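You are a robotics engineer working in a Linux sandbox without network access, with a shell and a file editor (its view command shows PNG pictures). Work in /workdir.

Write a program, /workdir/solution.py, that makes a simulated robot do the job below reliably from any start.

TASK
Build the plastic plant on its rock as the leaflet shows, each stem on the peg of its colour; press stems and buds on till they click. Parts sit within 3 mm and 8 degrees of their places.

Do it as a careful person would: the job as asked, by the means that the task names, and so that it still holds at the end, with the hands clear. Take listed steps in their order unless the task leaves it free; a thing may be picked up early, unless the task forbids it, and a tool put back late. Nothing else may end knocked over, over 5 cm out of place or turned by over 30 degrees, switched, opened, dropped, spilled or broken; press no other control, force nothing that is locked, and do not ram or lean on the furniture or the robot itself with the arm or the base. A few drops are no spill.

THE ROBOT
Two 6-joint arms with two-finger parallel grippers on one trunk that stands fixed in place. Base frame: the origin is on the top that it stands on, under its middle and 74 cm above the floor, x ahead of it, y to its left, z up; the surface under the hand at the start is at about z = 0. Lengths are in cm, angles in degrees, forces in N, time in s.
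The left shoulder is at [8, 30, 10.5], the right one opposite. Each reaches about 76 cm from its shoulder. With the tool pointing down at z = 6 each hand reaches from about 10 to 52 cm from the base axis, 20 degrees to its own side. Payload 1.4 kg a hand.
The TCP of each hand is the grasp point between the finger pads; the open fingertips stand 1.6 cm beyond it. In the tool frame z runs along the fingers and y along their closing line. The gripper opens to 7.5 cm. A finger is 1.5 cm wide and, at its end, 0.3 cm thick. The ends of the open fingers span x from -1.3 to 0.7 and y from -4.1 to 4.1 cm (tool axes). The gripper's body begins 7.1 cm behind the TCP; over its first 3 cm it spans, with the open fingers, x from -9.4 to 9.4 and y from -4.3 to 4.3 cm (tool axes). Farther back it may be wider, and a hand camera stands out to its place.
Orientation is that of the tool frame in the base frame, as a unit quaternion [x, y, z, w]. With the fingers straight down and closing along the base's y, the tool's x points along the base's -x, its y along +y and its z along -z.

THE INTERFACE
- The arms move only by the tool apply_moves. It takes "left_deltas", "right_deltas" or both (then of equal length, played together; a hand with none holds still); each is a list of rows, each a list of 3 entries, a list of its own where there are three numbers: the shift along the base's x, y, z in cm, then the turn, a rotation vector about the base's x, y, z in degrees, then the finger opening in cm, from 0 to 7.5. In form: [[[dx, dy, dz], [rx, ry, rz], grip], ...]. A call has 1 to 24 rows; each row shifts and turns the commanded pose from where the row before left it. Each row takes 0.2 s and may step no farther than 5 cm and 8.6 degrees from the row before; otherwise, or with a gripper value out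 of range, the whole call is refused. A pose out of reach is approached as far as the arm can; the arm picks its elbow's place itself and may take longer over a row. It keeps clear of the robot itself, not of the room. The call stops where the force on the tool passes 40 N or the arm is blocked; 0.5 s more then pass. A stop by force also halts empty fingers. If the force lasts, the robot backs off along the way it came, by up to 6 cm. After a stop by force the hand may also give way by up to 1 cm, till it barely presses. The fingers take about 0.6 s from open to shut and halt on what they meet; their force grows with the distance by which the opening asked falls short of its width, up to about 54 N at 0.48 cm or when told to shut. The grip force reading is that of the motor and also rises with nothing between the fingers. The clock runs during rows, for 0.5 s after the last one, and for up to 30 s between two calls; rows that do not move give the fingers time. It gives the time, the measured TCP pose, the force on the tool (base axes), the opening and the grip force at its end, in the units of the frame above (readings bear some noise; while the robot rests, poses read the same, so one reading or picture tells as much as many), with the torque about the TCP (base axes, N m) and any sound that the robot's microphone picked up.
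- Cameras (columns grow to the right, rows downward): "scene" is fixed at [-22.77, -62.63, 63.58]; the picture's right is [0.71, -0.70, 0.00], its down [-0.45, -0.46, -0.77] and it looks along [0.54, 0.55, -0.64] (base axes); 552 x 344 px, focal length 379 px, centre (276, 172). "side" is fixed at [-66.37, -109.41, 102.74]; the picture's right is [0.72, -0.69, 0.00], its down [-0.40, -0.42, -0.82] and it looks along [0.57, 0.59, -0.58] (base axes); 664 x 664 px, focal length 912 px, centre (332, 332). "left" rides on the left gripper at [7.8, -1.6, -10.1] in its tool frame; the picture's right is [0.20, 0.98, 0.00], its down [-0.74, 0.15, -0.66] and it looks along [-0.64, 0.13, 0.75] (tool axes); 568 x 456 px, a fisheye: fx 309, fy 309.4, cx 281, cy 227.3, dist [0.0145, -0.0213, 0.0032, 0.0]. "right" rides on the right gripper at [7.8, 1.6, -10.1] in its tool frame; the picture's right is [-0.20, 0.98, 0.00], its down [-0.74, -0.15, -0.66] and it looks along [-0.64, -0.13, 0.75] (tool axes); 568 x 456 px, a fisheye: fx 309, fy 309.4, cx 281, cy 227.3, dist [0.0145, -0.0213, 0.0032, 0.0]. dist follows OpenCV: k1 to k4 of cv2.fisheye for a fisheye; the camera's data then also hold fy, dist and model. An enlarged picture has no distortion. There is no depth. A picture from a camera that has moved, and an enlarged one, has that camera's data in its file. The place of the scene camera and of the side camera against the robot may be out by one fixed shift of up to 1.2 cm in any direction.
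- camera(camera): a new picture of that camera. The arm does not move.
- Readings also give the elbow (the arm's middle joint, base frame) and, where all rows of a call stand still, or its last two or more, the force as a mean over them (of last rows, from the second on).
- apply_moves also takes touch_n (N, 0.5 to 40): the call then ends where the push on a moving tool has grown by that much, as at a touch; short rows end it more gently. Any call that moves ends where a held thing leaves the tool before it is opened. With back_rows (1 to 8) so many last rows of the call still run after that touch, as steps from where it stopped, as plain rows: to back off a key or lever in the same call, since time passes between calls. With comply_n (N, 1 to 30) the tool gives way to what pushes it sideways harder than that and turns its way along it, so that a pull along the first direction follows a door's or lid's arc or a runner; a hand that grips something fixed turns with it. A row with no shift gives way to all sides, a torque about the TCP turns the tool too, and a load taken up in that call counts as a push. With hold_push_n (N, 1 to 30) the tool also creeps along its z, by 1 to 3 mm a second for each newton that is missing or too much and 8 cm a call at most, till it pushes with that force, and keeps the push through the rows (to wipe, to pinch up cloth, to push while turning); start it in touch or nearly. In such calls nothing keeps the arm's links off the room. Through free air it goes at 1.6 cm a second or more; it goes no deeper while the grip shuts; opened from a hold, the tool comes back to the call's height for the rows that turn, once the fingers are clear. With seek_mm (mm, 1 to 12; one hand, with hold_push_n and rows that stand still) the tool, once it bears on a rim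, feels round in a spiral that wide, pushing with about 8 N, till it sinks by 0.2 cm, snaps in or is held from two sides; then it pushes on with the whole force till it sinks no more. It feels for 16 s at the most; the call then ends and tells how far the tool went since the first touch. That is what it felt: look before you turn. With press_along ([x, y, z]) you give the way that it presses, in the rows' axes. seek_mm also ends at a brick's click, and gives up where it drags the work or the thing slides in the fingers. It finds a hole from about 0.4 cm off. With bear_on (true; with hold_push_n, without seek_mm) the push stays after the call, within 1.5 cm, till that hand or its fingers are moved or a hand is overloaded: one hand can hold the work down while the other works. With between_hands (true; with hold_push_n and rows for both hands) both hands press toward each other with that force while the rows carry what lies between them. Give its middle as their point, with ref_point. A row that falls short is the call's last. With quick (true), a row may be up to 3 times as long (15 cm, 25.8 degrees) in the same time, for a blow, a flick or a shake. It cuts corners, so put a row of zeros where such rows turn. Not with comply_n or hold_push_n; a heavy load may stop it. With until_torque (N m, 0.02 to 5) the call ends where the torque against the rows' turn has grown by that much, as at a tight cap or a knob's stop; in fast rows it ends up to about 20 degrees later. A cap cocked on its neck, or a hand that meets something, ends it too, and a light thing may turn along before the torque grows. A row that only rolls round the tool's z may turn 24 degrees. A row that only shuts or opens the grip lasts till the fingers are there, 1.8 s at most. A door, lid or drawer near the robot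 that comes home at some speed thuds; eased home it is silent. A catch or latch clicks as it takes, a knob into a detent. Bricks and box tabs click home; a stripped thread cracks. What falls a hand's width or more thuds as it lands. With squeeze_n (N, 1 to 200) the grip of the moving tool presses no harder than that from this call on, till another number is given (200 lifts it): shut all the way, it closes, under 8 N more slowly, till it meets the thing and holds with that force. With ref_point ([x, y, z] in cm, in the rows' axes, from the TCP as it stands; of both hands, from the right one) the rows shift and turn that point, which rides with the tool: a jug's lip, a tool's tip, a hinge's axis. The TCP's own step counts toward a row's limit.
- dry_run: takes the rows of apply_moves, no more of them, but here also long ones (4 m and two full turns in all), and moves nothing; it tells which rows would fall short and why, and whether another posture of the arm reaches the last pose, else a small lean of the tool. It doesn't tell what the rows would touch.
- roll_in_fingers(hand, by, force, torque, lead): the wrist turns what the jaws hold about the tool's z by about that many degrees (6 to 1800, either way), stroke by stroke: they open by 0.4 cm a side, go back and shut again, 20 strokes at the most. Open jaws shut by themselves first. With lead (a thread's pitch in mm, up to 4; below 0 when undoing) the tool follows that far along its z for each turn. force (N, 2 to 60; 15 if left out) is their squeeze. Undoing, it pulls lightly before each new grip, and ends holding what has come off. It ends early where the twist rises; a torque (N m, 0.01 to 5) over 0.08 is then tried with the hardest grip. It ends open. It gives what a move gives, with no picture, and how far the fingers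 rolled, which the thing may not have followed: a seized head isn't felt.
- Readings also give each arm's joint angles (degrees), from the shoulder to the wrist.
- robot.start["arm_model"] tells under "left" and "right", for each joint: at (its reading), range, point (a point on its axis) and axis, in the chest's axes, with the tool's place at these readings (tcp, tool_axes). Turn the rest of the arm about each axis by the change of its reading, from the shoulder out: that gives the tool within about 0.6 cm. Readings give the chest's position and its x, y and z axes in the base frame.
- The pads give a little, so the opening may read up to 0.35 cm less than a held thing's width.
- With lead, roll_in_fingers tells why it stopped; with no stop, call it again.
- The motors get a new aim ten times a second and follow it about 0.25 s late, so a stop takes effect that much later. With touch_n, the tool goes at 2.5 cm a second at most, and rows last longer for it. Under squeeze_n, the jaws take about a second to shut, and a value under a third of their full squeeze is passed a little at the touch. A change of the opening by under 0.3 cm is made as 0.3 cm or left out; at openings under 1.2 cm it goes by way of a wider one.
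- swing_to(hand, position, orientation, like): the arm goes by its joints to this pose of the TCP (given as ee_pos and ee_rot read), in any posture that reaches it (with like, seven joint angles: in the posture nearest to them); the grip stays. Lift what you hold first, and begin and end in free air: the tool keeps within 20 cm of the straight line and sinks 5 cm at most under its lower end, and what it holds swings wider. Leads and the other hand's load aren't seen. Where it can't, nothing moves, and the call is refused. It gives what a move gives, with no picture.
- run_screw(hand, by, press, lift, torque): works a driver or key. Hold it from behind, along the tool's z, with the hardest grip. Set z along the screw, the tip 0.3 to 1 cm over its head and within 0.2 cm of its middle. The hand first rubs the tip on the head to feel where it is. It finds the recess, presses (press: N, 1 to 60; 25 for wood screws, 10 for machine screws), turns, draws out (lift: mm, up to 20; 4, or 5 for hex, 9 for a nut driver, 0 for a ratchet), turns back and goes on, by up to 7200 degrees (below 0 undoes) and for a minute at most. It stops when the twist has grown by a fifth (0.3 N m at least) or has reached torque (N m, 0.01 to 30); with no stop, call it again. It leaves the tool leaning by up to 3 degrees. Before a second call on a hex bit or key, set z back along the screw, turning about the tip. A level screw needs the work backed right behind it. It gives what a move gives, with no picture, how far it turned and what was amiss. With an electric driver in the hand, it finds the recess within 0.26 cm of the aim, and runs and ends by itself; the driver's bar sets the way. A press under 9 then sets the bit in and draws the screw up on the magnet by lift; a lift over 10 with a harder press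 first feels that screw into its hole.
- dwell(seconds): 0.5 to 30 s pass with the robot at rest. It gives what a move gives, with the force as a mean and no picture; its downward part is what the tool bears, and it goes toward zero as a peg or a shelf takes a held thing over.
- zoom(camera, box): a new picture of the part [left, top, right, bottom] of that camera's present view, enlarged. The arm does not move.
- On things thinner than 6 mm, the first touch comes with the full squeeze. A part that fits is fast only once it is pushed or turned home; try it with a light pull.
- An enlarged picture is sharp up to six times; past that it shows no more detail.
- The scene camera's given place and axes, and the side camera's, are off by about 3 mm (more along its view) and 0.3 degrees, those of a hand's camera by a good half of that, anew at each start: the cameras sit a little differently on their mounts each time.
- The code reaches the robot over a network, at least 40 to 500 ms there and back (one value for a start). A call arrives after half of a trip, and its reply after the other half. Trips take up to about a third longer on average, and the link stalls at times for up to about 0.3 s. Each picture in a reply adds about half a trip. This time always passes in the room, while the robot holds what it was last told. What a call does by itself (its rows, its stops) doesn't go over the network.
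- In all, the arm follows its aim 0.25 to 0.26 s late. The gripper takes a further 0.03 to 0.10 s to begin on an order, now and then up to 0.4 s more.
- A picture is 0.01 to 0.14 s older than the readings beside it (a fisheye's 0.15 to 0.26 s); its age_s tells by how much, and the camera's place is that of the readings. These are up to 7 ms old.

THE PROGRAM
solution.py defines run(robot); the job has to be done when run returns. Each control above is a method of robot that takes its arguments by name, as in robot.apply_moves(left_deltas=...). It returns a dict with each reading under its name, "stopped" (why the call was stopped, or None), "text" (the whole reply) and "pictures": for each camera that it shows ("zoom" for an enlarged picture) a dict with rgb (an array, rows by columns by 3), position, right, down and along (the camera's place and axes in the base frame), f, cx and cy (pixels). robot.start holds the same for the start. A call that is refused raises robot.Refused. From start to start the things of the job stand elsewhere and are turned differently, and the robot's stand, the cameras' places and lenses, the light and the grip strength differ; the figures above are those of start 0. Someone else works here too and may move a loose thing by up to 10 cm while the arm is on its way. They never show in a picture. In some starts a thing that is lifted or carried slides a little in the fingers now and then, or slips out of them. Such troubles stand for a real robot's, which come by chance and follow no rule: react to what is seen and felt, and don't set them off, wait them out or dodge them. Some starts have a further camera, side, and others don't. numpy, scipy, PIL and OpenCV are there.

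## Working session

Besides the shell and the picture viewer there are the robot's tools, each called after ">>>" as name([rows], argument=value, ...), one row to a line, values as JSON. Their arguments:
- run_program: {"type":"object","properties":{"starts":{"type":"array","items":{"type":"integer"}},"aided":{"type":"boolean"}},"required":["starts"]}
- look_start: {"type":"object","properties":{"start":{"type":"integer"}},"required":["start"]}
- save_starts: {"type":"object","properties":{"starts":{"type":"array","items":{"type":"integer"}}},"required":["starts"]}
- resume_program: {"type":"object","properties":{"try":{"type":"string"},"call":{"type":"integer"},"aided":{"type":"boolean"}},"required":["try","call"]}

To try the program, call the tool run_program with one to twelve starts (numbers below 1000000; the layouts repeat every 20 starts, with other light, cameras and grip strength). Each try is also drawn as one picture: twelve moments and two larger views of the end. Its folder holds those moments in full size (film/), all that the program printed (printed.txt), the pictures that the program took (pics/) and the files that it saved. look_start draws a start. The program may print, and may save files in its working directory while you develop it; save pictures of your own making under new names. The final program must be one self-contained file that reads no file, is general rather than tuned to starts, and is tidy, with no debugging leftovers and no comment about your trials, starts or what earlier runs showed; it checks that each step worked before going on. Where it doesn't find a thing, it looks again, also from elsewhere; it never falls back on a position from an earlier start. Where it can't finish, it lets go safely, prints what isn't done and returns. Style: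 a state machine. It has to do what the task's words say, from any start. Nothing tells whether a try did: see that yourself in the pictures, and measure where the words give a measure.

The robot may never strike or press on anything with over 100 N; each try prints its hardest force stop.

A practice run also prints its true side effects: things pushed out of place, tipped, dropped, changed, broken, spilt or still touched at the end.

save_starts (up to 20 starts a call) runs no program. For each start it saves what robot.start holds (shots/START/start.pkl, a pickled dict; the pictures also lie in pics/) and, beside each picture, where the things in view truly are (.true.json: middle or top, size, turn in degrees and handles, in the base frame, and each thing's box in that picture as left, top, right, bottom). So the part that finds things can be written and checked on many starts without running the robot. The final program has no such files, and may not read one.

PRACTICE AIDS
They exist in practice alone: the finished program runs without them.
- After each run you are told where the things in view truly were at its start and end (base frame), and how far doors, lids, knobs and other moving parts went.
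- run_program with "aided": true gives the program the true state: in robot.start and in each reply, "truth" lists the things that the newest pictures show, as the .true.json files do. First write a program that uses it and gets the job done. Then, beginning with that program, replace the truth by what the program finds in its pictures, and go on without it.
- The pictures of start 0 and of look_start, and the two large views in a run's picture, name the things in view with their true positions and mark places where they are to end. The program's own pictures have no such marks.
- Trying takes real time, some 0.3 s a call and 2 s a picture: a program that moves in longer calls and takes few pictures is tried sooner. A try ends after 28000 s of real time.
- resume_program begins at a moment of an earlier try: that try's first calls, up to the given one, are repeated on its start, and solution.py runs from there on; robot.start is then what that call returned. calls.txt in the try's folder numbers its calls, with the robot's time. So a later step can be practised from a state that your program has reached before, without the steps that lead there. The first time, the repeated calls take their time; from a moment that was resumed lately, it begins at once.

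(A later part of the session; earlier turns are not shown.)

```bash
cd /workdir; cat src/f_job.py; cat dev/dbg.py; cat dev/resume.txt
```

```text
# --------------------------------------------------------------------------------------------
# Watching a part over its stem

@dataclass
class Fix:
    """What the cameras tell of a held part and the tip that it is to go on."""
    shift: np.ndarray  # from the part's mouth to the tip
    lean: np.ndarray   # the rotation vector that would make their axes agree
    spin: float = 0.0  # the turn that would set a ring's leaves right

    @property
    def twist(self):
        return self.lean + UP * self.spin


def triangulate(views, parts, tips):
    """Joins the fits in the carrier's and the watcher's pictures. Only differences within one
    picture count, so that the errors in the cameras' places drop out."""
    across = [unit(np.cross(tip.p - view.pose.p, tip.axis)) for view, tip in zip(views, tips)]
    upward = unit(np.cross(across[1], tips[1].p - views[1].pose.p))
    apart = [tip.p - part.p for part, tip in zip(parts, tips)]
    shift = np.linalg.solve(across + [upward], [across[0] @ apart[0], across[1] @ apart[1], upward @ apart[1]])
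    lean = np.linalg.solve([np.cross(part.axis, n) for part, n in zip(parts, across)] + [parts[0].axis],
                           [-np.degrees(n @ part.axis) for part, n in zip(parts, across)] + [0])
    return Fix(shift, lean)


class Tracker:
    """Follows a held part and its stem's tip in the cameras of the carrying and the watching hand."""

    def __init__(self, rig, scene, arm, stem):
        self.rig, self.arm, self.eye, self.load, self.stem = rig, arm, rig.other(arm), arm.load, stem
        self.goal, self.spike = scene.spike(stem)
        self.collar = scene.fitted([stem])[-1] if arm.load.kind.form == "bud" else None
        self.tip = self.own_tip = self.goal  # as the watcher sees it, and as the carrier does
        self.parallax = np.zeros(3)          # from the carrier's sight of a thing to the watcher's
        self.doubt = 1.8                     # of these, in cm

    def fit_tip(self, view, guess, reach):
        """The tip's pose in a picture. A short tip is looked for over the ring that it stands out of."""
        if self.collar and reach > 0.4:
            kind, pose = self.collar.kind, self.collar.pose.shifted(guess.p - self.goal.p)
            ring = match(view, kind.shape, kind.colour, spun(pose, 16), reach)
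            if ring.quality > 0.45:
                guess, reach = Pose(ring.pose.along(HUB_HEIGHT + HOLE_DEPTH)), 0.25
        found = match(view, self.spike, self.stem, rocked(view, guess, 3), reach, (0.2 + reach / 5, 1.5))
        if found.quality < (0.4 if reach < 0.5 else 0.55):
            raise Trouble("the %s stem's tip is not in sight" % self.stem)
        return found.pose

    def find_tip(self):
        self.tip = self.fit_tip(self.rig.look(self.eye, self.goal.p - UP, 5.0), self.goal, 2.5)
        self.parallax = self.tip.p - self.goal.p

    def fit_load(self, arm, reach):
        """A picture from one hand's camera with the held part covered, and the part's pose in it."""
        kind = self.load.kind
        guess = (self.arm.tool @ self.load.pose).shifted(self.parallax * (arm is self.eye))
        view = self.rig.look(arm, guess.p - UP * 0.5, max(kind.radius + 0.4, 2.6) + max(0, self.doubt - 0.8))
        jaws = fingers(self.arm.width).placed(self.load.pose.inverse())
        span = 50 if kind.form == "bud" and reach > 1 else 6
        guesses = spun(guess, 8) if kind.period else rocked(view, guess, span, 1.5 + span // 20)
        found = match(view, kind.shape, kind.colour, guesses, reach, (0.2 + reach / 3, 1.5), jaws)
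        if found.quality < 0.45:
            raise Trouble("the %s hand's camera does not see the part" % arm.side)
        view.cover(kind.shape, found.pose)
        view.cover(jaws, found.pose)
        return view, found.pose

    def fix(self):
        kind = self.load.kind
        own_view, own = self.fit_load(self.arm, 0.5)
        self.load.pose = self.arm.tool.inverse() @ own
        side_view, side = self.fit_load(self.eye, self.doubt)
        self.parallax = side.p - own.p
        if not kind.period:
            self.tip = self.fit_tip(side_view, self.tip, 0.4)
        own_tip = self.fit_tip(own_view, self.own_tip, self.doubt)
        fix = triangulate([own_view, side_view], [own, side], [own_tip, self.tip])
        if kind.period:
            fix.spin = wrap(bearing(self.goal.R[:, 0]) - bearing(own.R[:, 0]), kind.period)
        self.own_tip, self.doubt = Pose(own.p + fix.shift), 0.7
        return fix

    def adopt(self, fix):
        """Takes the part's lean, which its own hand's camera hardly sees, from the watcher."""
        own = self.arm.tool @ self.load.pose
        own = own.turned(swing(own.axis, rotation(-fix.lean) @ UP), self.arm.tool.along(0.8))
        self.load.pose = self.arm.tool.inverse() @ own

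    def depth(self):
        """How far the part's mouth is under the tip."""
        view, side = self.fit_load(self.eye, 1.0)
        seen = view.project(np.array([side.p, self.tip.p, self.tip.p - UP]))
        down = seen[2] - seen[1]
        return (seen[0] - seen[1]) @ down / (down @ down)


# --------------------------------------------------------------------------------------------
# The job

SQUEEZE = {"ring": 20, "stem": 200, "bud": 200}
LEAF_SQUEEZE = 8
LEAN_LIMIT = {"ring": 2.5, "stem": 2.5, "bud": 4.5}
SPIN_LIMIT, SPIN_TOLERANCE = 2.5, 4.0  # of a ring's leaves: over its stem, and in its place
LONGEST_SLIDE, LAST_SLIDE = 6.5, 4.0  # of a ring down its stem: in the fingers, and by itself
TRIES, REGRIPS = 7, 5  # for each step


def grips(arm, part):
    """Whether the fingers stand as far apart as they should on this part."""
    return -0.4 - 2.0 * part.upturned < arm.width - part.grip_width < 0.4


class State(Enum):
    SURVEY = auto()
    CHOOSE = auto()
    APPROACH = auto()
    GRASP = auto()
    SET_DOWN = auto()
    HOLD_OUT = auto()
    TAKE_OVER = auto()
    CARRY = auto()
    ALIGN = auto()
    INSERT = auto()
    SLIDE = auto()
    PRESS = auto()
    TWIST = auto()
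    RELEASE = auto()
    CONFIRM = auto()
    RECOVER = auto()
    DONE = auto()


class Job:
    """The state machine. Each state is the method of its name and returns the next state."""

    def __init__(self, robot):
        self.rig, self.scene = Rig(robot), Scene()
        self.planner = Planner(self.rig, self.scene)
        self.finder = Finder(self.rig, self.scene, self.planner)
        self.steps, self.given_up, self.flaws = list(STEPS), [], []
        self.plan = self.tracker = self.target = None
        self.mishaps = self.regrips = 0

    def run(self, state=State.SURVEY):
        while state is not State.DONE:
            try:
                state = getattr(self, state.name.lower())()
            except (Trouble, self.rig.robot.Refused) as trouble:
                print("%s: %s" % (state.name.lower(), trouble))
                self.mishaps += 1
                state = State.RECOVER if self.mishaps < TRIES + 4 else State.DONE
        for stem in PLANT:
            left = [colour + " " + KINDS[colour].form for at, colour in self.given_up + self.steps if at == stem]
            if left:
                print("not done at the %s peg: %s" % (stem, ", ".join(left)))
        for flaw in self.flaws:
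            print("not done:", flaw)

    @property
    def stem(self):
        return self.steps[0][0]

    @property
    def kind(self):
        return KINDS[self.steps[0][1]]

    @property
    def due(self):
        """This step's part, in its place."""
        return Part(self.kind, self.scene.seat(self.stem, len(self.scene.built[self.stem])))

    @property
    def arm(self):
        return self.plan.arm

    @property
    def load(self):
        return self.plan and self.arm.load

    @property
    def mouth(self):
        return self.arm.tool @ self.load.pose.p

    def holding(self):
        return self.load is not None and grips(self.arm, self.plan.part)

    def onward(self):
        """The state that the plan has next for a part in the hand."""
        return State.HOLD_OUT if self.plan.passed else State.SET_DOWN if self.plan.spot else State.CARRY

    def let_go(self):
        """Opens the fingers and draws them off the part."""
        arm, opening = self.arm, self.plan.part.opening
        self.rig.grip(arm, opening)
        arm.load = None
        clear = self.planner.stand_off(arm, arm.tool, opening)
        self.rig.glide(arm, arm.tool.shifted(UP * 4) if clear is None else arm.forward(clear))

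    def seen_on_stem(self):
        """Looks whether this step's part is on its stem, and notes how it is turned."""
        due = self.due
        pose = self.finder.overlook(due, self.arm)
        if pose:
            self.scene.threaded = Part(self.kind, due.pose.turned(turn(2, due.spin_to(pose))))
        return pose is not None

    def go_on(self, steps):
        self.steps, self.mishaps, self.regrips = steps, 0, 0
        self.scene.threaded, self.rig.clicked = None, False
        return State.CHOOSE

    def survey(self):
        """Finds the rock and the parts. A part that is not on the table may be on its stem."""
        wanted = [KINDS[colour] for _, colour in self.steps]
        self.finder.survey(wanted)
        if self.scene.rock is None:
            raise Trouble("the rock is not in sight")
        self.scene.enclose()
        if self.plan and self.kind in self.finder.missing(wanted) and (self.seen_on_stem() or self.scene.threaded):
            return State.CONFIRM
        self.scene.threaded = None
        return State.CHOOSE

    def choose(self):
        if not self.steps:
            for arm in sorted(self.rig.arms, key=lambda arm: self.plan is not None and arm is not self.arm):
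                self.planner.park(arm)
            return State.DONE
        parts = [part for part in self.scene.loose if part.kind is self.kind]
        if not parts:
            raise Trouble("no %s %s is in sight" % (self.kind.colour, self.kind.form))
        self.plan = self.planner.plan(parts, self.stem)
        return State.APPROACH

    def approach(self):
        """Goes near the part and looks at it afresh."""
        arm, part, kind = self.arm, self.plan.part, self.kind
        self.planner.park(self.rig.other(arm))
        arm.opening = part.opening
        self.planner.go(arm, self.planner.stand_off(arm, self.plan.tool, part.opening))
        if self.scene.threaded:
            pose = self.finder.inspect_threaded(arm, part, 8)
            if pose is None:
                return State.CONFIRM
            self.plan.follow(pose)
            return State.GRASP
        found = self.finder.inspect(arm, kind, [part.pose] + resting(kind, part.middle * [1, 1, 0]), 2.5)
        if found.quality < (0.55 if kind.form == "stem" else 0.62):
            raise Trouble("the part is not where it was")
        before = part.pose
        self.plan.follow(settled(found.pose))
        if norm(part.pose.p - before.p) > 2.5 or angle_between(before.axis, part.pose.axis) > 12:
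            self.mishaps += 1
            return State.CHOOSE
        return State.GRASP

    def grasp(self):
        arm, part, kind = self.arm, self.plan.part, self.kind
        self.planner.failed.append(self.plan.tool)
        self.rig.straddle(arm, self.plan.tool, 0.0 if part.standing else -0.8)
        self.rig.grip(arm, 0, LEAF_SQUEEZE if part.upturned else SQUEEZE[kind.form])
        arm.load = Part(kind, arm.tool.inverse() @ part.pose)
        if not self.holding():
            raise Trouble("the fingers did not close on the part")
        self.planner.failed.pop()
        if self.scene.threaded:
            return State.TWIST if kind.period else State.PRESS
        self.scene.loose.remove(part)
        if kind.period and part.pose.tilt < 1:
            self.scene.vacant.append(part.pose.p)
        self.rig.glide(arm, arm.tool.shifted(UP * 3))
        self.finder.inspect_load(arm)
        return self.onward()

    def hold_out(self):
        """Holds the part out, top first, toward the other hand."""
        offer = self.planner.offer(self.arm, self.load, self.arm.width)
        if offer is None:
            self.mishaps += 1
            return State.SET_DOWN
        self.planner.park(self.rig.other(self.arm))
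        self.planner.go(self.arm, offer)
        self.finder.inspect_load(self.arm)
        return State.TAKE_OVER

    def take_over(self):
        """Takes the part with the other hand, as if it stood on the table."""
        giver, taker, kind = self.arm, self.rig.other(self.arm), self.kind
        plans = self.planner.receptions(giver, giver.joints, giver.width, Part(kind, giver.tool @ self.load.pose))
        if not plans:
            raise Trouble("the other hand cannot get at the part")
        plan = plans[self.mishaps % len(plans)]
        taker.opening = kind.opening
        self.planner.go(taker, taker.solve(plan.ready))
        found = self.finder.inspect(taker, kind, spun(plan.part.pose, 16 * bool(kind.period)), 2.5)
        note("offer %.2f" % found.quality, found.pose.p - plan.part.pose.p, "tilt %.0f" % found.pose.tilt, angle_between(found.pose.axis, plan.part.pose.axis), taker.joints)
        if found.quality < 0.55:
            raise Trouble("the other hand does not see the part")
        plan.follow(found.pose)
        self.rig.glide(taker, plan.ready)
        self.rig.glide(taker, plan.tool, 0.5)
        self.rig.look(taker, plan.part.middle, 5)  # note(
        self.rig.grip(taker, 0, SQUEEZE[kind.form])
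        note("taker", taker.width, taker.force, giver.width, giver.force, taker.tool.R.T @ (taker.tool.p - plan.tool.p))
        if abs(taker.width - kind.grip_width) > 0.4:
            self.rig.grip(taker, kind.opening)
            self.rig.glide(taker, plan.ready)
            raise Trouble("the other hand did not close on the part")
        self.rig.grip(giver, self.plan.part.opening)
        giver.load, taker.load = None, Part(kind, taker.tool.inverse() @ plan.part.pose)
        plan.part.pose = Pose(self.plan.part.middle * [1, 1, 0], turn(2, bearing(plan.tool.R[:, 1])))
        plan.tool = plan.part.pose @ taker.load.pose.inverse()
        self.plan = plan
        for arm in (giver, taker):
            self.rig.glide(arm, arm.tool.shifted(-4 * arm.tool.axis))
        self.planner.park(giver)
        self.finder.inspect_load(taker)
        return State.CARRY

    def set_down(self):
        """Puts the part on the table: at the planned spot, or else wherever it can go."""
        arm, part = self.arm, self.plan.part
        self.planner.park(self.rig.other(arm))
        for spot in filter(None, [self.plan.spot, *self.planner.set_downs(arm, part, self.load), part.pose]):
            tool = self.plan.tool if spot is part.pose else spot @ self.load.pose.inverse()
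            try:
                self.planner.go(arm, arm.solve(tool.shifted(UP * 3), 0.0))
                self.rig.descend(arm, tool, self.load.pose.p, 1.5, 0.3, -0.4)
            except NoWay:
                continue
            self.scene.loose.append(Part(self.kind, spot))
            self.let_go()
            return State.CHOOSE if self.mishaps < TRIES else State.RECOVER
        raise NoWay("the part cannot be put down")

    def carry(self):
        """Brings the watching hand to its post and the part over its stem."""
        arm, eye = self.arm, self.rig.other(self.arm)
        placing = (self.planner.placing(arm, self.load, self.stem, variant=self.mishaps)
                   or self.planner.placing(arm, self.load, self.stem, spare=-0.3))
        if placing is None:
            self.mishaps += 1
            note("!! cannot go on as held")
            return State.SET_DOWN
        hover, watch = placing
        eye.opening = 7.5
        if self.planner.hinders(arm, watch, self.stem):
            self.planner.park(arm)
        self.planner.go(eye, watch)
        self.tracker = Tracker(self.rig, self.scene, arm, self.stem)
        self.tracker.find_tip()
        self.planner.go(arm, arm.raised(hover, 1.5))
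        self.rig.move(arm, [arm.raised(hover, 0.7 * (self.kind.form == "bud"))])
        return State.ALIGN

    def align(self):
        """Steers the part till lowering it by the shoulder brings its mouth on the tip."""
        arm = self.arm
        for attempt in range(12):
            fix = self.tracker.fix()
            point, tip = self.load.pose.p, self.mouth + fix.shift
            shifts = arm.split(self.mouth, fix.shift)[1]
            miss, gap = norm(shifts[0] + shifts[1]), min(-fix.shift[2], -shifts[2, 2])
            room = 0.35 + 2.5 * abs(arm.jacobian(arm.joints, tip)[2, WRIST_PITCH])
            note("align", attempt, fix.shift, fix.twist.round(1), "miss %.2f gap %.2f" % (miss, gap))
            if norm(fix.twist) > 10:
                self.tracker.adopt(fix)
                raise Trouble("the part sits askew in the fingers")
            straight = max(norm(fix.lean) - LEAN_LIMIT[self.kind.form], abs(fix.spin) - SPIN_LIMIT) < 0.15 * attempt
            if straight and miss < 0.06 + 0.005 * attempt and 0 < gap < room + 0.9:
                self.target = tip
                return State.INSERT
            if straight and miss < 0.6 and room - 0.3 < gap < room + 0.9:
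                self.rig.steer(arm, point, tip, 0.04)
            else:
                goal = arm.tool.turned(rotation(fix.twist * (not straight)), self.mouth).shifted(fix.shift)
                if gap < 0.3:
                    self.rig.nod(arm, arm.raised(arm.joints, 1.0 - gap))
                self.rig.descend(arm, goal, point, room + 1.2, 0.1, room + 0.2)
        raise Trouble("the part does not come to rest over the tip")

    def insert(self):
        """Lowers the part onto the tip and sees that it has gone over it."""
        arm = self.arm
        for depth in (0.6, 1.1):
            self.rig.lower(arm, self.load.pose.p, self.target - UP * depth)
            seen = self.tracker.depth()
            note("insert", depth, "%.2f" % seen, arm.force)
            if seen > 0.22:
                self.target = self.mouth + UP * seen
                self.scene.threaded = self.due
                can_press = self.kind.form != "ring" and angle_between(arm.tool.axis, -UP) < 45
                return State.PRESS if can_press else State.SLIDE
        self.rig.nod(arm, arm.raised(arm.joints, 1.0))
        self.mishaps += 1
        note("!! rests on the tip")
        return State.ALIGN if self.mishaps < TRIES else State.RECOVER

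    def slide(self):
        """Takes the part down its stem till it has only a short way left to slide by itself."""
        arm, way = self.arm, norm(self.tracker.goal.p - self.scene.threaded.pose.p)
        depth = self.planner.slide(arm, self.stem, min(way - LAST_SLIDE, LONGEST_SLIDE))
        if depth > 1.5:
            self.rig.glide(arm, arm.tool.shifted(-UP * depth))
            note("slid %.1f" % depth, arm.force)
            self.rig.relax(arm)
        else:
            self.rig.lower(arm, self.load.pose.p, self.target - UP)
        return State.RELEASE

    def press(self):
        """Pushes ever harder till the part clicks."""
        arm, start = self.arm, self.arm.tool
        for force in range(5, min(21 + 6 * self.regrips, 33), 3):
            if not self.rig.clicked:
                self.rig.press(arm, start, self.load.pose.p, force, 2.0 * (force > 12), self.kind.form == "stem")
                note("press", force, arm.tool.p - start.p, arm.force, arm.width)
        self.rig.relax(arm)
        return State.RELEASE

    def twist(self):
        """Turns a ring on its stem till its leaves stand as the leaflet shows."""
        arm, due = self.arm, self.due
        spin = self.scene.threaded.spin_to(due.pose)
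        self.rig.glide(arm, arm.tool.turned(turn(2, spin), self.mouth).shifted(UP * 0.2))
        self.rig.relax(arm)
        note("twist", spin, arm.force)
        self.scene.threaded = due
        return State.RELEASE

    def release(self):
        self.let_go()
        return State.CONFIRM if self.seen_on_stem() or self.rig.clicked else State.SURVEY

    def confirm(self):
        """Counts the part as fitted, or takes it again to turn it or to press it home."""
        spin = self.scene.threaded.spin_to(self.due.pose)
        if not (abs(spin) < SPIN_TOLERANCE if self.kind.period else self.rig.clicked):
            self.regrips += 1
            note("!! no click" if not spin else "!! spun %.0f" % spin)
            plan = self.planner.regrip(self.scene.threaded, spin) if self.regrips < REGRIPS else None
            if plan:
                self.plan, self.mishaps = plan, 0
                return State.APPROACH
            self.flaws.append("the %s %s at the %s peg %s" % (
                self.kind.colour, self.kind.form, self.stem, "is turned wrongly" if spin else "has not clicked"))
        self.scene.built[self.stem].append(self.kind)
        return self.go_on(self.steps[1:])

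    def recover(self):
        """Gets clear and tries again; after too many tries it leaves that stem as it is."""
        if not self.steps:
            return State.DONE
        if self.load and self.scene.threaded:
            return State.RELEASE
        if self.holding():
            self.rig.glide(self.arm, self.arm.tool.shifted(UP * 3))
            self.planner.park(self.rig.other(self.arm))
            if self.mishaps >= TRIES:
                return State.SET_DOWN
            self.planner.park(self.arm)
            self.finder.inspect_load(self.arm)
            return self.onward()
        if self.load:
            self.let_go()
        if self.scene.threaded and (self.rig.clicked or self.seen_on_stem()):
            return State.CONFIRM
        if self.mishaps < TRIES:
            return State.SURVEY
        self.given_up += [step for step in self.steps if step[0] == self.stem]
        return self.go_on([step for step in self.steps if step not in self.given_up])


def run(robot):
    Job(robot).run()

# ---------------- development only ----------------
import pickle, os, time
np.set_printoptions(precision=2,suppress=True,linewidth=200)
LOG=[]; VIEWS=[]; _n=[0]
def _draw(view,shape,pose,hidden,col):
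    pts,_=view.outline(shape,pose,hidden,2.0)
    if len(pts):
        u=np.round(view.project(pose@pts)).astype(int); view.dbg[u[:,1],u[:,0]]=col
_vinit=View.__init__
def _vi(self,picture,pose,cast=1.0):
    _vinit(self,picture,pose,cast)
    if np.isscalar(cast): return
    self.dbg=picture['rgb'].copy(); _n[0]+=1; self.n=_n[0]
    self.meta={k:(v if k!='rgb' else v.shape) for k,v in picture.items()}; self.meta['cast']=cast
    VIEWS.append(dict(n=self.n,meta=self.meta,cam=(pose.p,pose.R)))
    os.makedirs('v',exist_ok=True); cv2.imwrite(f'v/raw_{self.n:03d}.png',picture['rgb'][...,::-1])
View.__init__=_vi
_match=match
def match(view,shape,colour,guesses,reach,spread=(0.7,3.0),hidden=None,tries=3):
    m=_match(view,shape,colour,guesses,reach,spread,hidden,tries)
    _draw(view,shape,m.pose,hidden,(255,0,255) if colour not in('purple','pink','red') else (0,255,0))
    view.k=getattr(view,'k',0)+1
    if view.k<8: cv2.putText(view.dbg,f'{view.n} {colour} {m.quality:.2f}',(3,16*view.k),0,.55,(255,255,0),1)
    cv2.imwrite(f'v/fit_{view.n:03d}.jpg',view.dbg[...,::-1],[1,92])
    P=lambda p:(p.p,p.R)
    LOG.append(dict(n=view.n,meta=view.meta,cam=P(view.pose),colour=colour,pieces=shape.pieces if len(shape.pieces)<5 else None,guesses=[P(g) for g in guesses],reach=reach,spread=spread,hidden=hidden.pieces if hidden else None,pose=P(m.pose),q=m.quality))
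    return m
_send=Rig.send
MOVES=[]; REP=[]
def _s(self,a,aims,rest=0,**o):
    b=(a.aim.copy(),a.motors.copy())
    try: _send(self,a,aims,rest,**o)
    finally: MOVES.append(dict(side=a.side,aim0=b[0],m0=b[1],aims=np.array(aims),aim=a.aim.copy(),m=a.motors.copy(),force=a.force.copy(),width=a.width,n=_n[0]))
_settle=Rig.settle
def _st(self,a):
    if abs(a.motors-a.aim).max()>1.2: note('astray',a.side,a.motors-a.aim)
    _settle(self,a)
Rig.settle=_st
Rig.send=_s
_T=[0]; _NF=open(os.devnull,'w')
def note(*a): print(f'[{_T[0]:.0f} #{_n[0]}]',*a,file=_NF,flush=True)
import io
STATES=[]; _CALLS=[0]
_SHARED={**{'K'+k:v for k,v in KINDS.items()},**{'D'+k:v for k,v in DISCS.items()}}; _IDS={id(v):k for k,v in _SHARED.items()}
class _P(pickle.Pickler):
    def persistent_id(s,o):
        if id(o) in _IDS: return _IDS[id(o)]
        if type(o).__name__=='W': return 'robot'
        if isinstance(o,np.ndarray) and o.dtype==np.uint8 and o.ndim==3: return 'img%d,%d'%o.shape[:2]
    def reducer_override(s,o):
        if isinstance(o,type) and globals().get(o.__name__) is o and o.__module__==__name__: return eval,('__import__("builtins")._CLS["%s"]'%o.__name__,)
        return NotImplemented
def load_state(blob,robot=None):
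    import builtins; builtins._CLS=globals()
    class U(pickle.Unpickler):
        def persistent_load(s,k): return robot if k=='robot' else np.zeros((*eval(k[3:]),3),np.uint8) if k[:3]=='img' else _SHARED[k]
    j=U(io.BytesIO(blob)).load()
    if not hasattr(j.planner,'failed'): j.planner.failed=[]
    if not hasattr(j,'regrips'): j.regrips=0; j.flaws=[]
    if not hasattr(j.scene,'brush'): j.scene.brush=0
    for a in j.rig.arms:
        if not hasattr(a,'cast'): a.cast=np.ones(3)
        if not hasattr(a,'load'): a.load=j.__dict__.get('load') if j.plan and j.plan.arm is a else None
    return j
def _trace(name):
    f=getattr(Job,name)
    def g(self):
        note(name.upper(),*(self.steps[0] if self.steps and name in('approach',) else ()),*((self.arm.side,self.plan.part.pose.p,'pitch %.0f'%np.degrees(np.arcsin(-(swing(self.plan.part.pose.axis,UP)@self.plan.tool.R)[2,0])),'spot' if self.plan.spot else '') if name=='approach' else ()))
        if name in('choose','carry','survey','release','recover','press','grasp','hold_out','take_over'):
            b=io.BytesIO(); _P(b).dump(self); STATES.append((_CALLS[0],name,_n[0],b.getvalue())); note('call',_CALLS[0]) if name=='choose' else 0
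        return f(self)
    setattr(Job,name,g)
if 'Job' in globals():
    for _s_ in State:
        if _s_.name!='DONE': _trace(_s_.name.lower())
_print=print; _NP=[0]
def print(*a,**k):
    _NP[0]+='file' not in k
    if 'file' in k or _NP[0]<6 or _NF.name==os.devnull or a[0].startswith(('not done','real')): _print(*a,**k)
    if 'file' not in k: _print(f'[{_T[0]:.0f} #{_n[0]}] !!',*a,file=_NF,flush=True)
_SKIP=('left_','right_','chest','t:')
def _wrap_robot(robot):
    am=robot.apply_moves
    def f(**kw):
        r=am(**kw); _T[0]=r['t']; REP.append({k:v for k,v in r.items() if k not in('pictures','text')}); ex=[l for l in r['text'].split('\n') if not(l.startswith(_SKIP) or 'joints allow' in l) and l.strip()]
        if ex or r['stopped']: note('   >>',r['stopped'],ex)
        return r
    class W:
        def __getattr__(s,k):
            _CALLS[0]+=k in('apply_moves','camera','zoom','swing_to','dry_run')
            return f if k=='apply_moves' else getattr(robot,k)
    return W()
_run=run
def run(robot):
    global _NF
    t=time.time(); _NF=open('log.txt','w')
    try:
        if robot.start.get('t',0)>1 or 'right_ee_pos' not in robot.start:
            head,*code=open('/workdir/dev/resume.txt').read().split('\n'); d,call=head.split(); _CALLS[0]=int(call)
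            c,name,_n[0],blob=[s for s in pickle.load(open(f'/workdir/runs/{d}/states.pkl','rb')) if s[0]==int(call)][-1]
            j=load_state(blob,_wrap_robot(robot)); env=dict(globals(),j=j,state=State[name.upper()])
            for a in j.rig.arms:
                if (a.cast==1).all():
                    pic=dict(a.picture); pic['rgb']=cv2.imread(f'/workdir/shots/x') if 0 else cv2.imread(f'/workdir/runs/{d}/pics/000_{a.side}.png')[...,::-1].copy(); a.cast=View(pic,a.mount).cast_on(fingers(7.49),Pose(np.zeros(3)))
            exec('\n'.join(code),env); j.run(env['state'])
        else: _run(_wrap_robot(robot))
    finally:
        pickle.dump(STATES,open('states.pkl','wb'))
        pickle.dump(REP,open('rep.pkl','wb')); pickle.dump(LOG,open('fits.pkl','wb')); pickle.dump(MOVES,open('moves.pkl','wb')); pickle.dump(VIEWS,open('views.pkl','wb')); print('real time',round(time.time()-t),'cpu',round(time.process_time()))
027_start1 607
j.steps=[('white','red'),('white','yellow'),('black','red'),('black','yellow'),('brown','red'),('brown','yellow')]; j.plan=None; state=State.SURVEY
```

```bash
cd /workdir; ./b.sh src/f_job.py; cat dev/fake.py; cat dev/lg.py; cat dev/t_drop.py; cat dev/m3.py
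```

```text
# offline planner check on the true layouts
import sys,pickle,json,glob,time,numpy as np
sys.path.insert(0,'/workdir')
import solution as S
from solution import *
np.set_printoptions(precision=1,suppress=True,linewidth=200)
def truth(s):
    T={}
    for f in glob.glob(f'/workdir/shots/{s%20}/**/*.true.json',recursive=True):
        for t in json.load(open(f))['things']: T[(t['name'],round(t['centre'][0]),round(t['centre'][1]))]=t
    return list(T.values())
def colour(t): return next((c for c in KINDS if c in t['name']),'rock')
def layout(s,rng):
    sc=Scene(); T=truth(s); ry=[t for t in T if colour(t)=='rock'][0]['centre'][1]
    sc.rock=Pose([33,ry,ROCK_TOP],turn(2,-90))
    for t in T:
        c=colour(t)
        if c in('green','teal','red','yellow'): sc.loose.append(Part(KINDS[c],Pose([*t['centre'][:2],max(0,t['foot_top_z'][0])],turn(2,t['yaw']))))
    for c,y in(('brown',-16.7),('white',-24.7),('black',-32.7)): sc.loose.append(Part(KINDS[c],Pose([46,ry+y,.4])))
    for c,y in(('purple',-21.5),('pink',-28.5),('orange',-34.3)):
        g=resting(KINDS[c],np.array([40,ry+y,0.])); sc.loose.append(Part(KINDS[c],g[0] if rng.random()<.3 else g[rng.integers(1,49)]))
    P=np.array([p.middle for p in sc.loose]); sc.bounds=(P[:,0].max()+3.5,P[:,1].min(),P[:,1].max())
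    return sc
class Fake(Rig):
    def settle(self,a): pass
    def permits(self,a,p): return True
    def move(self,a,p): a.motors=p[-1].copy(); a.width=a.opening; self.legs.append(len(p))
if __name__=='__main__':
  for s in map(int,sys.argv[1:]):
    class R: start=pickle.load(open(f'/workdir/shots/{s%20}/start.pkl','rb'))
    rig=Fake(R); rig.legs=[]; sc=layout(s,np.random.default_rng(s)); P=Planner(rig,sc); t0=time.time(); out=[]
    for a in rig.arms: P.park(a)
    for a in rig.arms:
        for lo in LOOKOUTS:
            q=a.posture(*lo)
            if a.solve(a.forward(q),1.0) is None or P.route(a,q) is None: out.append(f'!lookout {a.side[0]}{lo}')
    for stem,c in STEPS:
      for rep in range(2):
        parts=[p for p in sc.loose if p.kind.colour==c]
        if not parts: out.append('NOPART '+c); sc.built[stem].append(KINDS[c]); break
        try: pl=P.plan(parts,stem)
        except Trouble: pl=None
        if not pl: out.append(f'NOPLAN {c}{[p.pose.p for p in parts]}'); sc.built[stem].append(KINDS[c]); break
        a=pl.arm; eye=rig.other(a); k=pl.part.kind; load=Part(k,pl.tool.inverse()@pl.part.pose)
        try:
            a.opening=k.opening; P.go(a,P.stand_off(a,pl.tool,k.opening)); sc.loose.remove(pl.part); a.opening=a.width=k.grip_width; a.load=load
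            a.motors=a.solve(pl.tool.shifted(UP*3))
            if k.period and pl.part.pose.p[2]>.2: sc.vacant.append(pl.part.pose.p)
            if pl.spot:
                P.go(a,a.solve((pl.spot@load.pose.inverse()).shifted(UP*3))); a.load=None; sc.loose.append(Part(k,pl.spot)); out.append(f'shift[{c} {a.side[0]} {pl.part.pose.p[:2]}->{pl.spot.p[:2]}]'); P.park(a); continue
            q,w=P.placing(a,load,stem) or P.placing(a,load,stem,spare=-.3); eye.opening=7.5; h=P.hinders(a,w,stem); h and (P.park(a),out.append("H")); P.go(eye,w); P.go(a,a.raised(q,1.5)); a.load=None
            th=np.degrees(np.arcsin(-a.forward(q).R[2,0])); ask=wrap(bearing(a.forward(q).R[:,1])-90-bearing(a.forward(q).p-a.base))
            out.append(f'{"" if P.spare else "!"}{c[:2]}{a.side[0].upper()}{th:.0f}/{ask:.0f}d{norm(eye.lens().pose.p-sc.spike(stem)[0].p):.0f}s{90-angle_between(eye.lens().pose.p-sc.spike(stem)[0].p,UP):.0f}')
            a.motors=a.solve(a.forward(q).shifted(-UP*2.5)); sc.built[stem].append(k); a.opening=a.width=k.opening
            so=P.stand_off(a,a.tool,k.opening); a.motors=so; P.park(a); P.park(eye)
        except Trouble as e: pickle.dump((rig,sc,P,a,load,pl,stem),open('/workdir/tmp/fail.pkl','wb')) if 0 else print('FAIL',a.side,a.tool.p,pl.part.pose.p,pl.tool.p,pl.tool.R[:,2],eye.tool.p,e); out.append(f"TROUBLE {c} line {e.__traceback__.tb_lineno} {e.__traceback__.tb_next.tb_frame.f_code.co_name}"); [setattr(x,'motors',x.posture(*PARKED)) for x in rig.arms]
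        break
    print(s,round(time.time()-t0),'s legs',np.bincount(rig.legs),*out)
# compact per-step summary of logs: lg.py RUN [starts]
import sys,glob,re
for d in sorted(glob.glob(f'/workdir/runs/{int(sys.argv[1]):03d}_*'),key=lambda r:int(r.split('start')[1])):
    s=d.split('start')[1]
    if sys.argv[2:] and s not in sys.argv[2:]: continue
    out=[]; cur=None
    for l in open(d+'/log.txt'):
        m=re.match(r'\[(\d+) #(\d+)\] (.*)',l)
        if not m: continue
        t,n,x=m.groups(); w=x.split()
        if w[0]=='APPROACH': out.append(f' | {w[2][:2]}>{w[1][:2]}{w[3][0].upper()}{x.split("pitch ")[1].split()[0]}{"*" if "spot" in x else ""}#{n} ')
        elif w[0]=='align': out.append('a')
        elif w[0]=='insert': out.append(f'i{w[2]} ')
        elif w[0]=='press': out.append('p')
        elif w[0]=="slid": out.append(f"v{w[1][0]} ")
        elif w[0]=='check': out.append(f'c{w[1]}' if float(w[1])<.6 else '')
        elif w[0]=='!!': out.append(f' <{x[3:48]} #{n}> ')
        elif w[0]=='SURVEY': out.append(' SURVEY')
        elif w[0]=='>>' and 'snap' not in x: out.append(f' <{x[:90]}> ')
    print(s,''.join(out),'\n')

_rng=np.random.default_rng(int(time.time()*1000)%100000)
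_carry=Job.carry
def _drop(self):
    if len(self.steps)>14: return _carry(self)
    arm=self.arm; self.planner.park(arm,self.load)
    hover,_=self.planner.placing(arm,self.load,self.stem) or self.planner.placing(arm,self.load,self.stem,spare=-.3)
    goal=arm.raised(hover,_rng.uniform(0,1.5)); u=_rng.random()
    if u<.5: goal=goal+(arm.joints-goal)*_rng.uniform(.1,.9)
    try: self.planner.go(arm,goal,self.load)
    except NoWay: pass
    at=self.mouth; self.rig.grip(arm,3.5); self.load=None
    self.rig.send(arm,[arm.aim],rest=5)
    self.rig.glide(arm,arm.tool.shifted(UP*3))
    _print('drop',self.steps[0],at.round(1),'route' if u<.5 else 'tip')
    for a in (arm,):
        try:
            self.planner.go(a,a.overlooking(at*[1,1,0])); self.rig.look(a)
        except NoWay: pass
    rest=self.steps[1:]
    return self.go_on(rest if len(rest)>3 else [])
Job.carry=_drop
import sys,glob,cv2,numpy as np,os
# usage: m3.py cols size RUN:start:n,n,n-n ...   (r suffix on n = raw)
cols,S=int(sys.argv[1]),int(sys.argv[2]); ims=[]
for a in sys.argv[3:]:
    r,s,ns=a.split(':'); run=glob.glob(f'/workdir/runs/{int(r):03d}_start{s}')[0]
    for t in ns.split(','):
        raw=t.endswith('r'); b=t.rstrip('r').split('-')
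        for n in range(int(b[0]),int(b[-1])+1):
            fs=[f for f in ([] if raw else [f'{run}/v/fit_{n:03d}.jpg'])+[f'{run}/v/raw_{n:03d}.png'] if os.path.exists(f)]
            if not fs: continue
            im=cv2.imread(fs[0]); k=S/max(im.shape[:2]); im=cv2.resize(im,None,fx=k,fy=k,interpolation=cv2.INTER_AREA)
            o=np.zeros((S,S,3),np.uint8); o[:im.shape[0],:im.shape[1]]=im[:S,:S]
            cv2.putText(o,f's{s} #{n}',(3,S-6),0,.5,(0,255,255),1); ims.append(o)
while len(ims)%cols: ims.append(ims[0]*0)
cv2.imwrite('/workdir/tmp/m.png',np.vstack([np.hstack(ims[i:i+cols]) for i in range(0,len(ims),cols)]))
```

```bash
cd /workdir/dev; (timeout 550 python3 fake.py 5 2 8 > ../tmp/f1.txt 2>&1 & timeout 550 python3 fake.py 6 0 15 > ../tmp/f2.txt 2>&1; wait); cat ../tmp/f1.txt ../tmp/f2.txt | cut -c1-700
```

```text
5 10 s legs [ 0 85 19  2  1] whR22/-4d27s15 blR22/3d27s15 brR22/-3d27s15 H grR22/-2d30s30 grL22/-2d30s30 H grR22/3d30s30 grL30/-3d30s30 teL22/4d30s30 teL22/-1d30s30 teL30/3d30s30 teL30/10d30s30 reR22/-1d30s30 reR22/-1d30s30 reR22/1d30s30 yeR22/-2d30s30 yeR22/1d30s30 yeR22/-2d30s30 orR22/-4d27s15 puR78/-12d24s15 shift[pink r [ 41.4 -35.7]->[ 34.5 -31.4]] piR68/-3d24s15
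2 14 s legs [ 0 87 21  3] whR22/-3d27s15 blR22/-3d27s15 H brR22/0d27s15 grL22/-4d30s26 grL22/1d30s30 grL22/-4d30s30 grL22/1d30s30 teL22/-1d30s30 teL22/0d30s30 teL22/-3d30s30 teL22/-4d30s30 reR22/-1d30s30 H reL22/1d30s30 shift[red r [ 15.5 -33.1]->[ 33.7 -22.7]] reR22/-1d30s30 yeR22/0d30s30 yeR30/-4d30s30 yeR22/-0d30s30 shift[orange r [ 38.9 -31.2]->[ 32.3 -30.3]] H orR88/2d24s15 puR30/-3d24s15 piR22/4d27s15
8 12 s legs [ 0 88 20  3] whR22/-3d27s15 blR22/-3d27s15 H brR22/0d27s15 grL22/-4d30s30 grL22/1d30s30 grL22/-4d30s30 grL22/1d30s30 teL22/-1d30s30 teL22/0d30s30 teL22/-3d30s30 teL22/-4d30s30 reR22/-1d30s30 H reL22/1d30s30 reR22/-13d27s26 yeR22/0d30s30 yeR30/-4d30s30 yeR22/-0d30s30 shift[orange r [ 40.  -33.9]->[ 33.8 -32.2]] orR68/2d27s15 shift[purple r [ 41.5 -19.9]->[ 34.8 -23.8]] H puR58/4d24s15 piR80/-2d24s15
6 12 s legs [ 0 80 42  1] H whL22/-5d27s15 H blL38/-2d27s15 H brL22/2d27s15 grL22/5d30s30 grL22/3d33s30 grL22/-3d30s26 grL22/-6d30s26 teL22/2d33s30 teL22/-1d33s30 teL22/1d30s26 teL22/2d30s26 H reL22/6d30s30 H reL22/-4d33s30 H reL30/-6d30s26 H yeL22/10d30s30 H yeL22/-3d33s30 H yeL22/-0d30s26 shift[orange r [ 38.9 -11.2]->[ 32.3 -11.1]] H orR78/-2d24s15 shift[purple l [38.4  0.5]->[32.4 -3.5]] H puL68/1d27s15 shift[pink l [40.8 -5.1]->[34.5 -1.4]] H piL78/17d24s15
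0 11 s legs [ 0 86 17  3  1] whR22/-4d27s15 blR22/3d27s15 brR22/-3d27s15 H grR22/-1d30s30 grL22/-2d30s30 H grR22/3d30s30 grL30/-3d30s30 teL22/4d30s30 teL22/-1d30s30 teL30/3d30s30 teL30/10d27s26 reR22/-1d30s30 reR22/-1d30s30 reR22/-0d30s30 yeR22/-2d30s30 yeR22/1d30s30 yeR22/-2d30s30 orR22/-4d27s15 shift[purple r [ 38.4 -29.5]->[ 32.2 -32.7]] puR78/-12d24s15 piR22/-2d24s15
15 12 s legs [ 0 90 21  3] H whR22/-2d27s15 blR30/1d27s15 H brR22/2d27s15 grL22/-11d30s26 grL22/-3d30s30 grL22/2d30s30 grL22/-4d30s30 teL22/1d30s30 teL22/0d30s30 teL22/-2d30s30 teL22/-2d30s30 reR22/2d30s30 H reL30/3d30s30 reR30/2d30s30 yeR22/2d30s30 H yeL22/-4d30s30 yeR30/-0d30s30 H orR22/2d24s15 shift[purple r [ 41.1 -15.6]->[ 34.8 -18.8]] puR58/1d24s15 shift[pink r [ 41.1 -20.4]->[ 34.1 -16.2]] H piR68/-6d24s15
```

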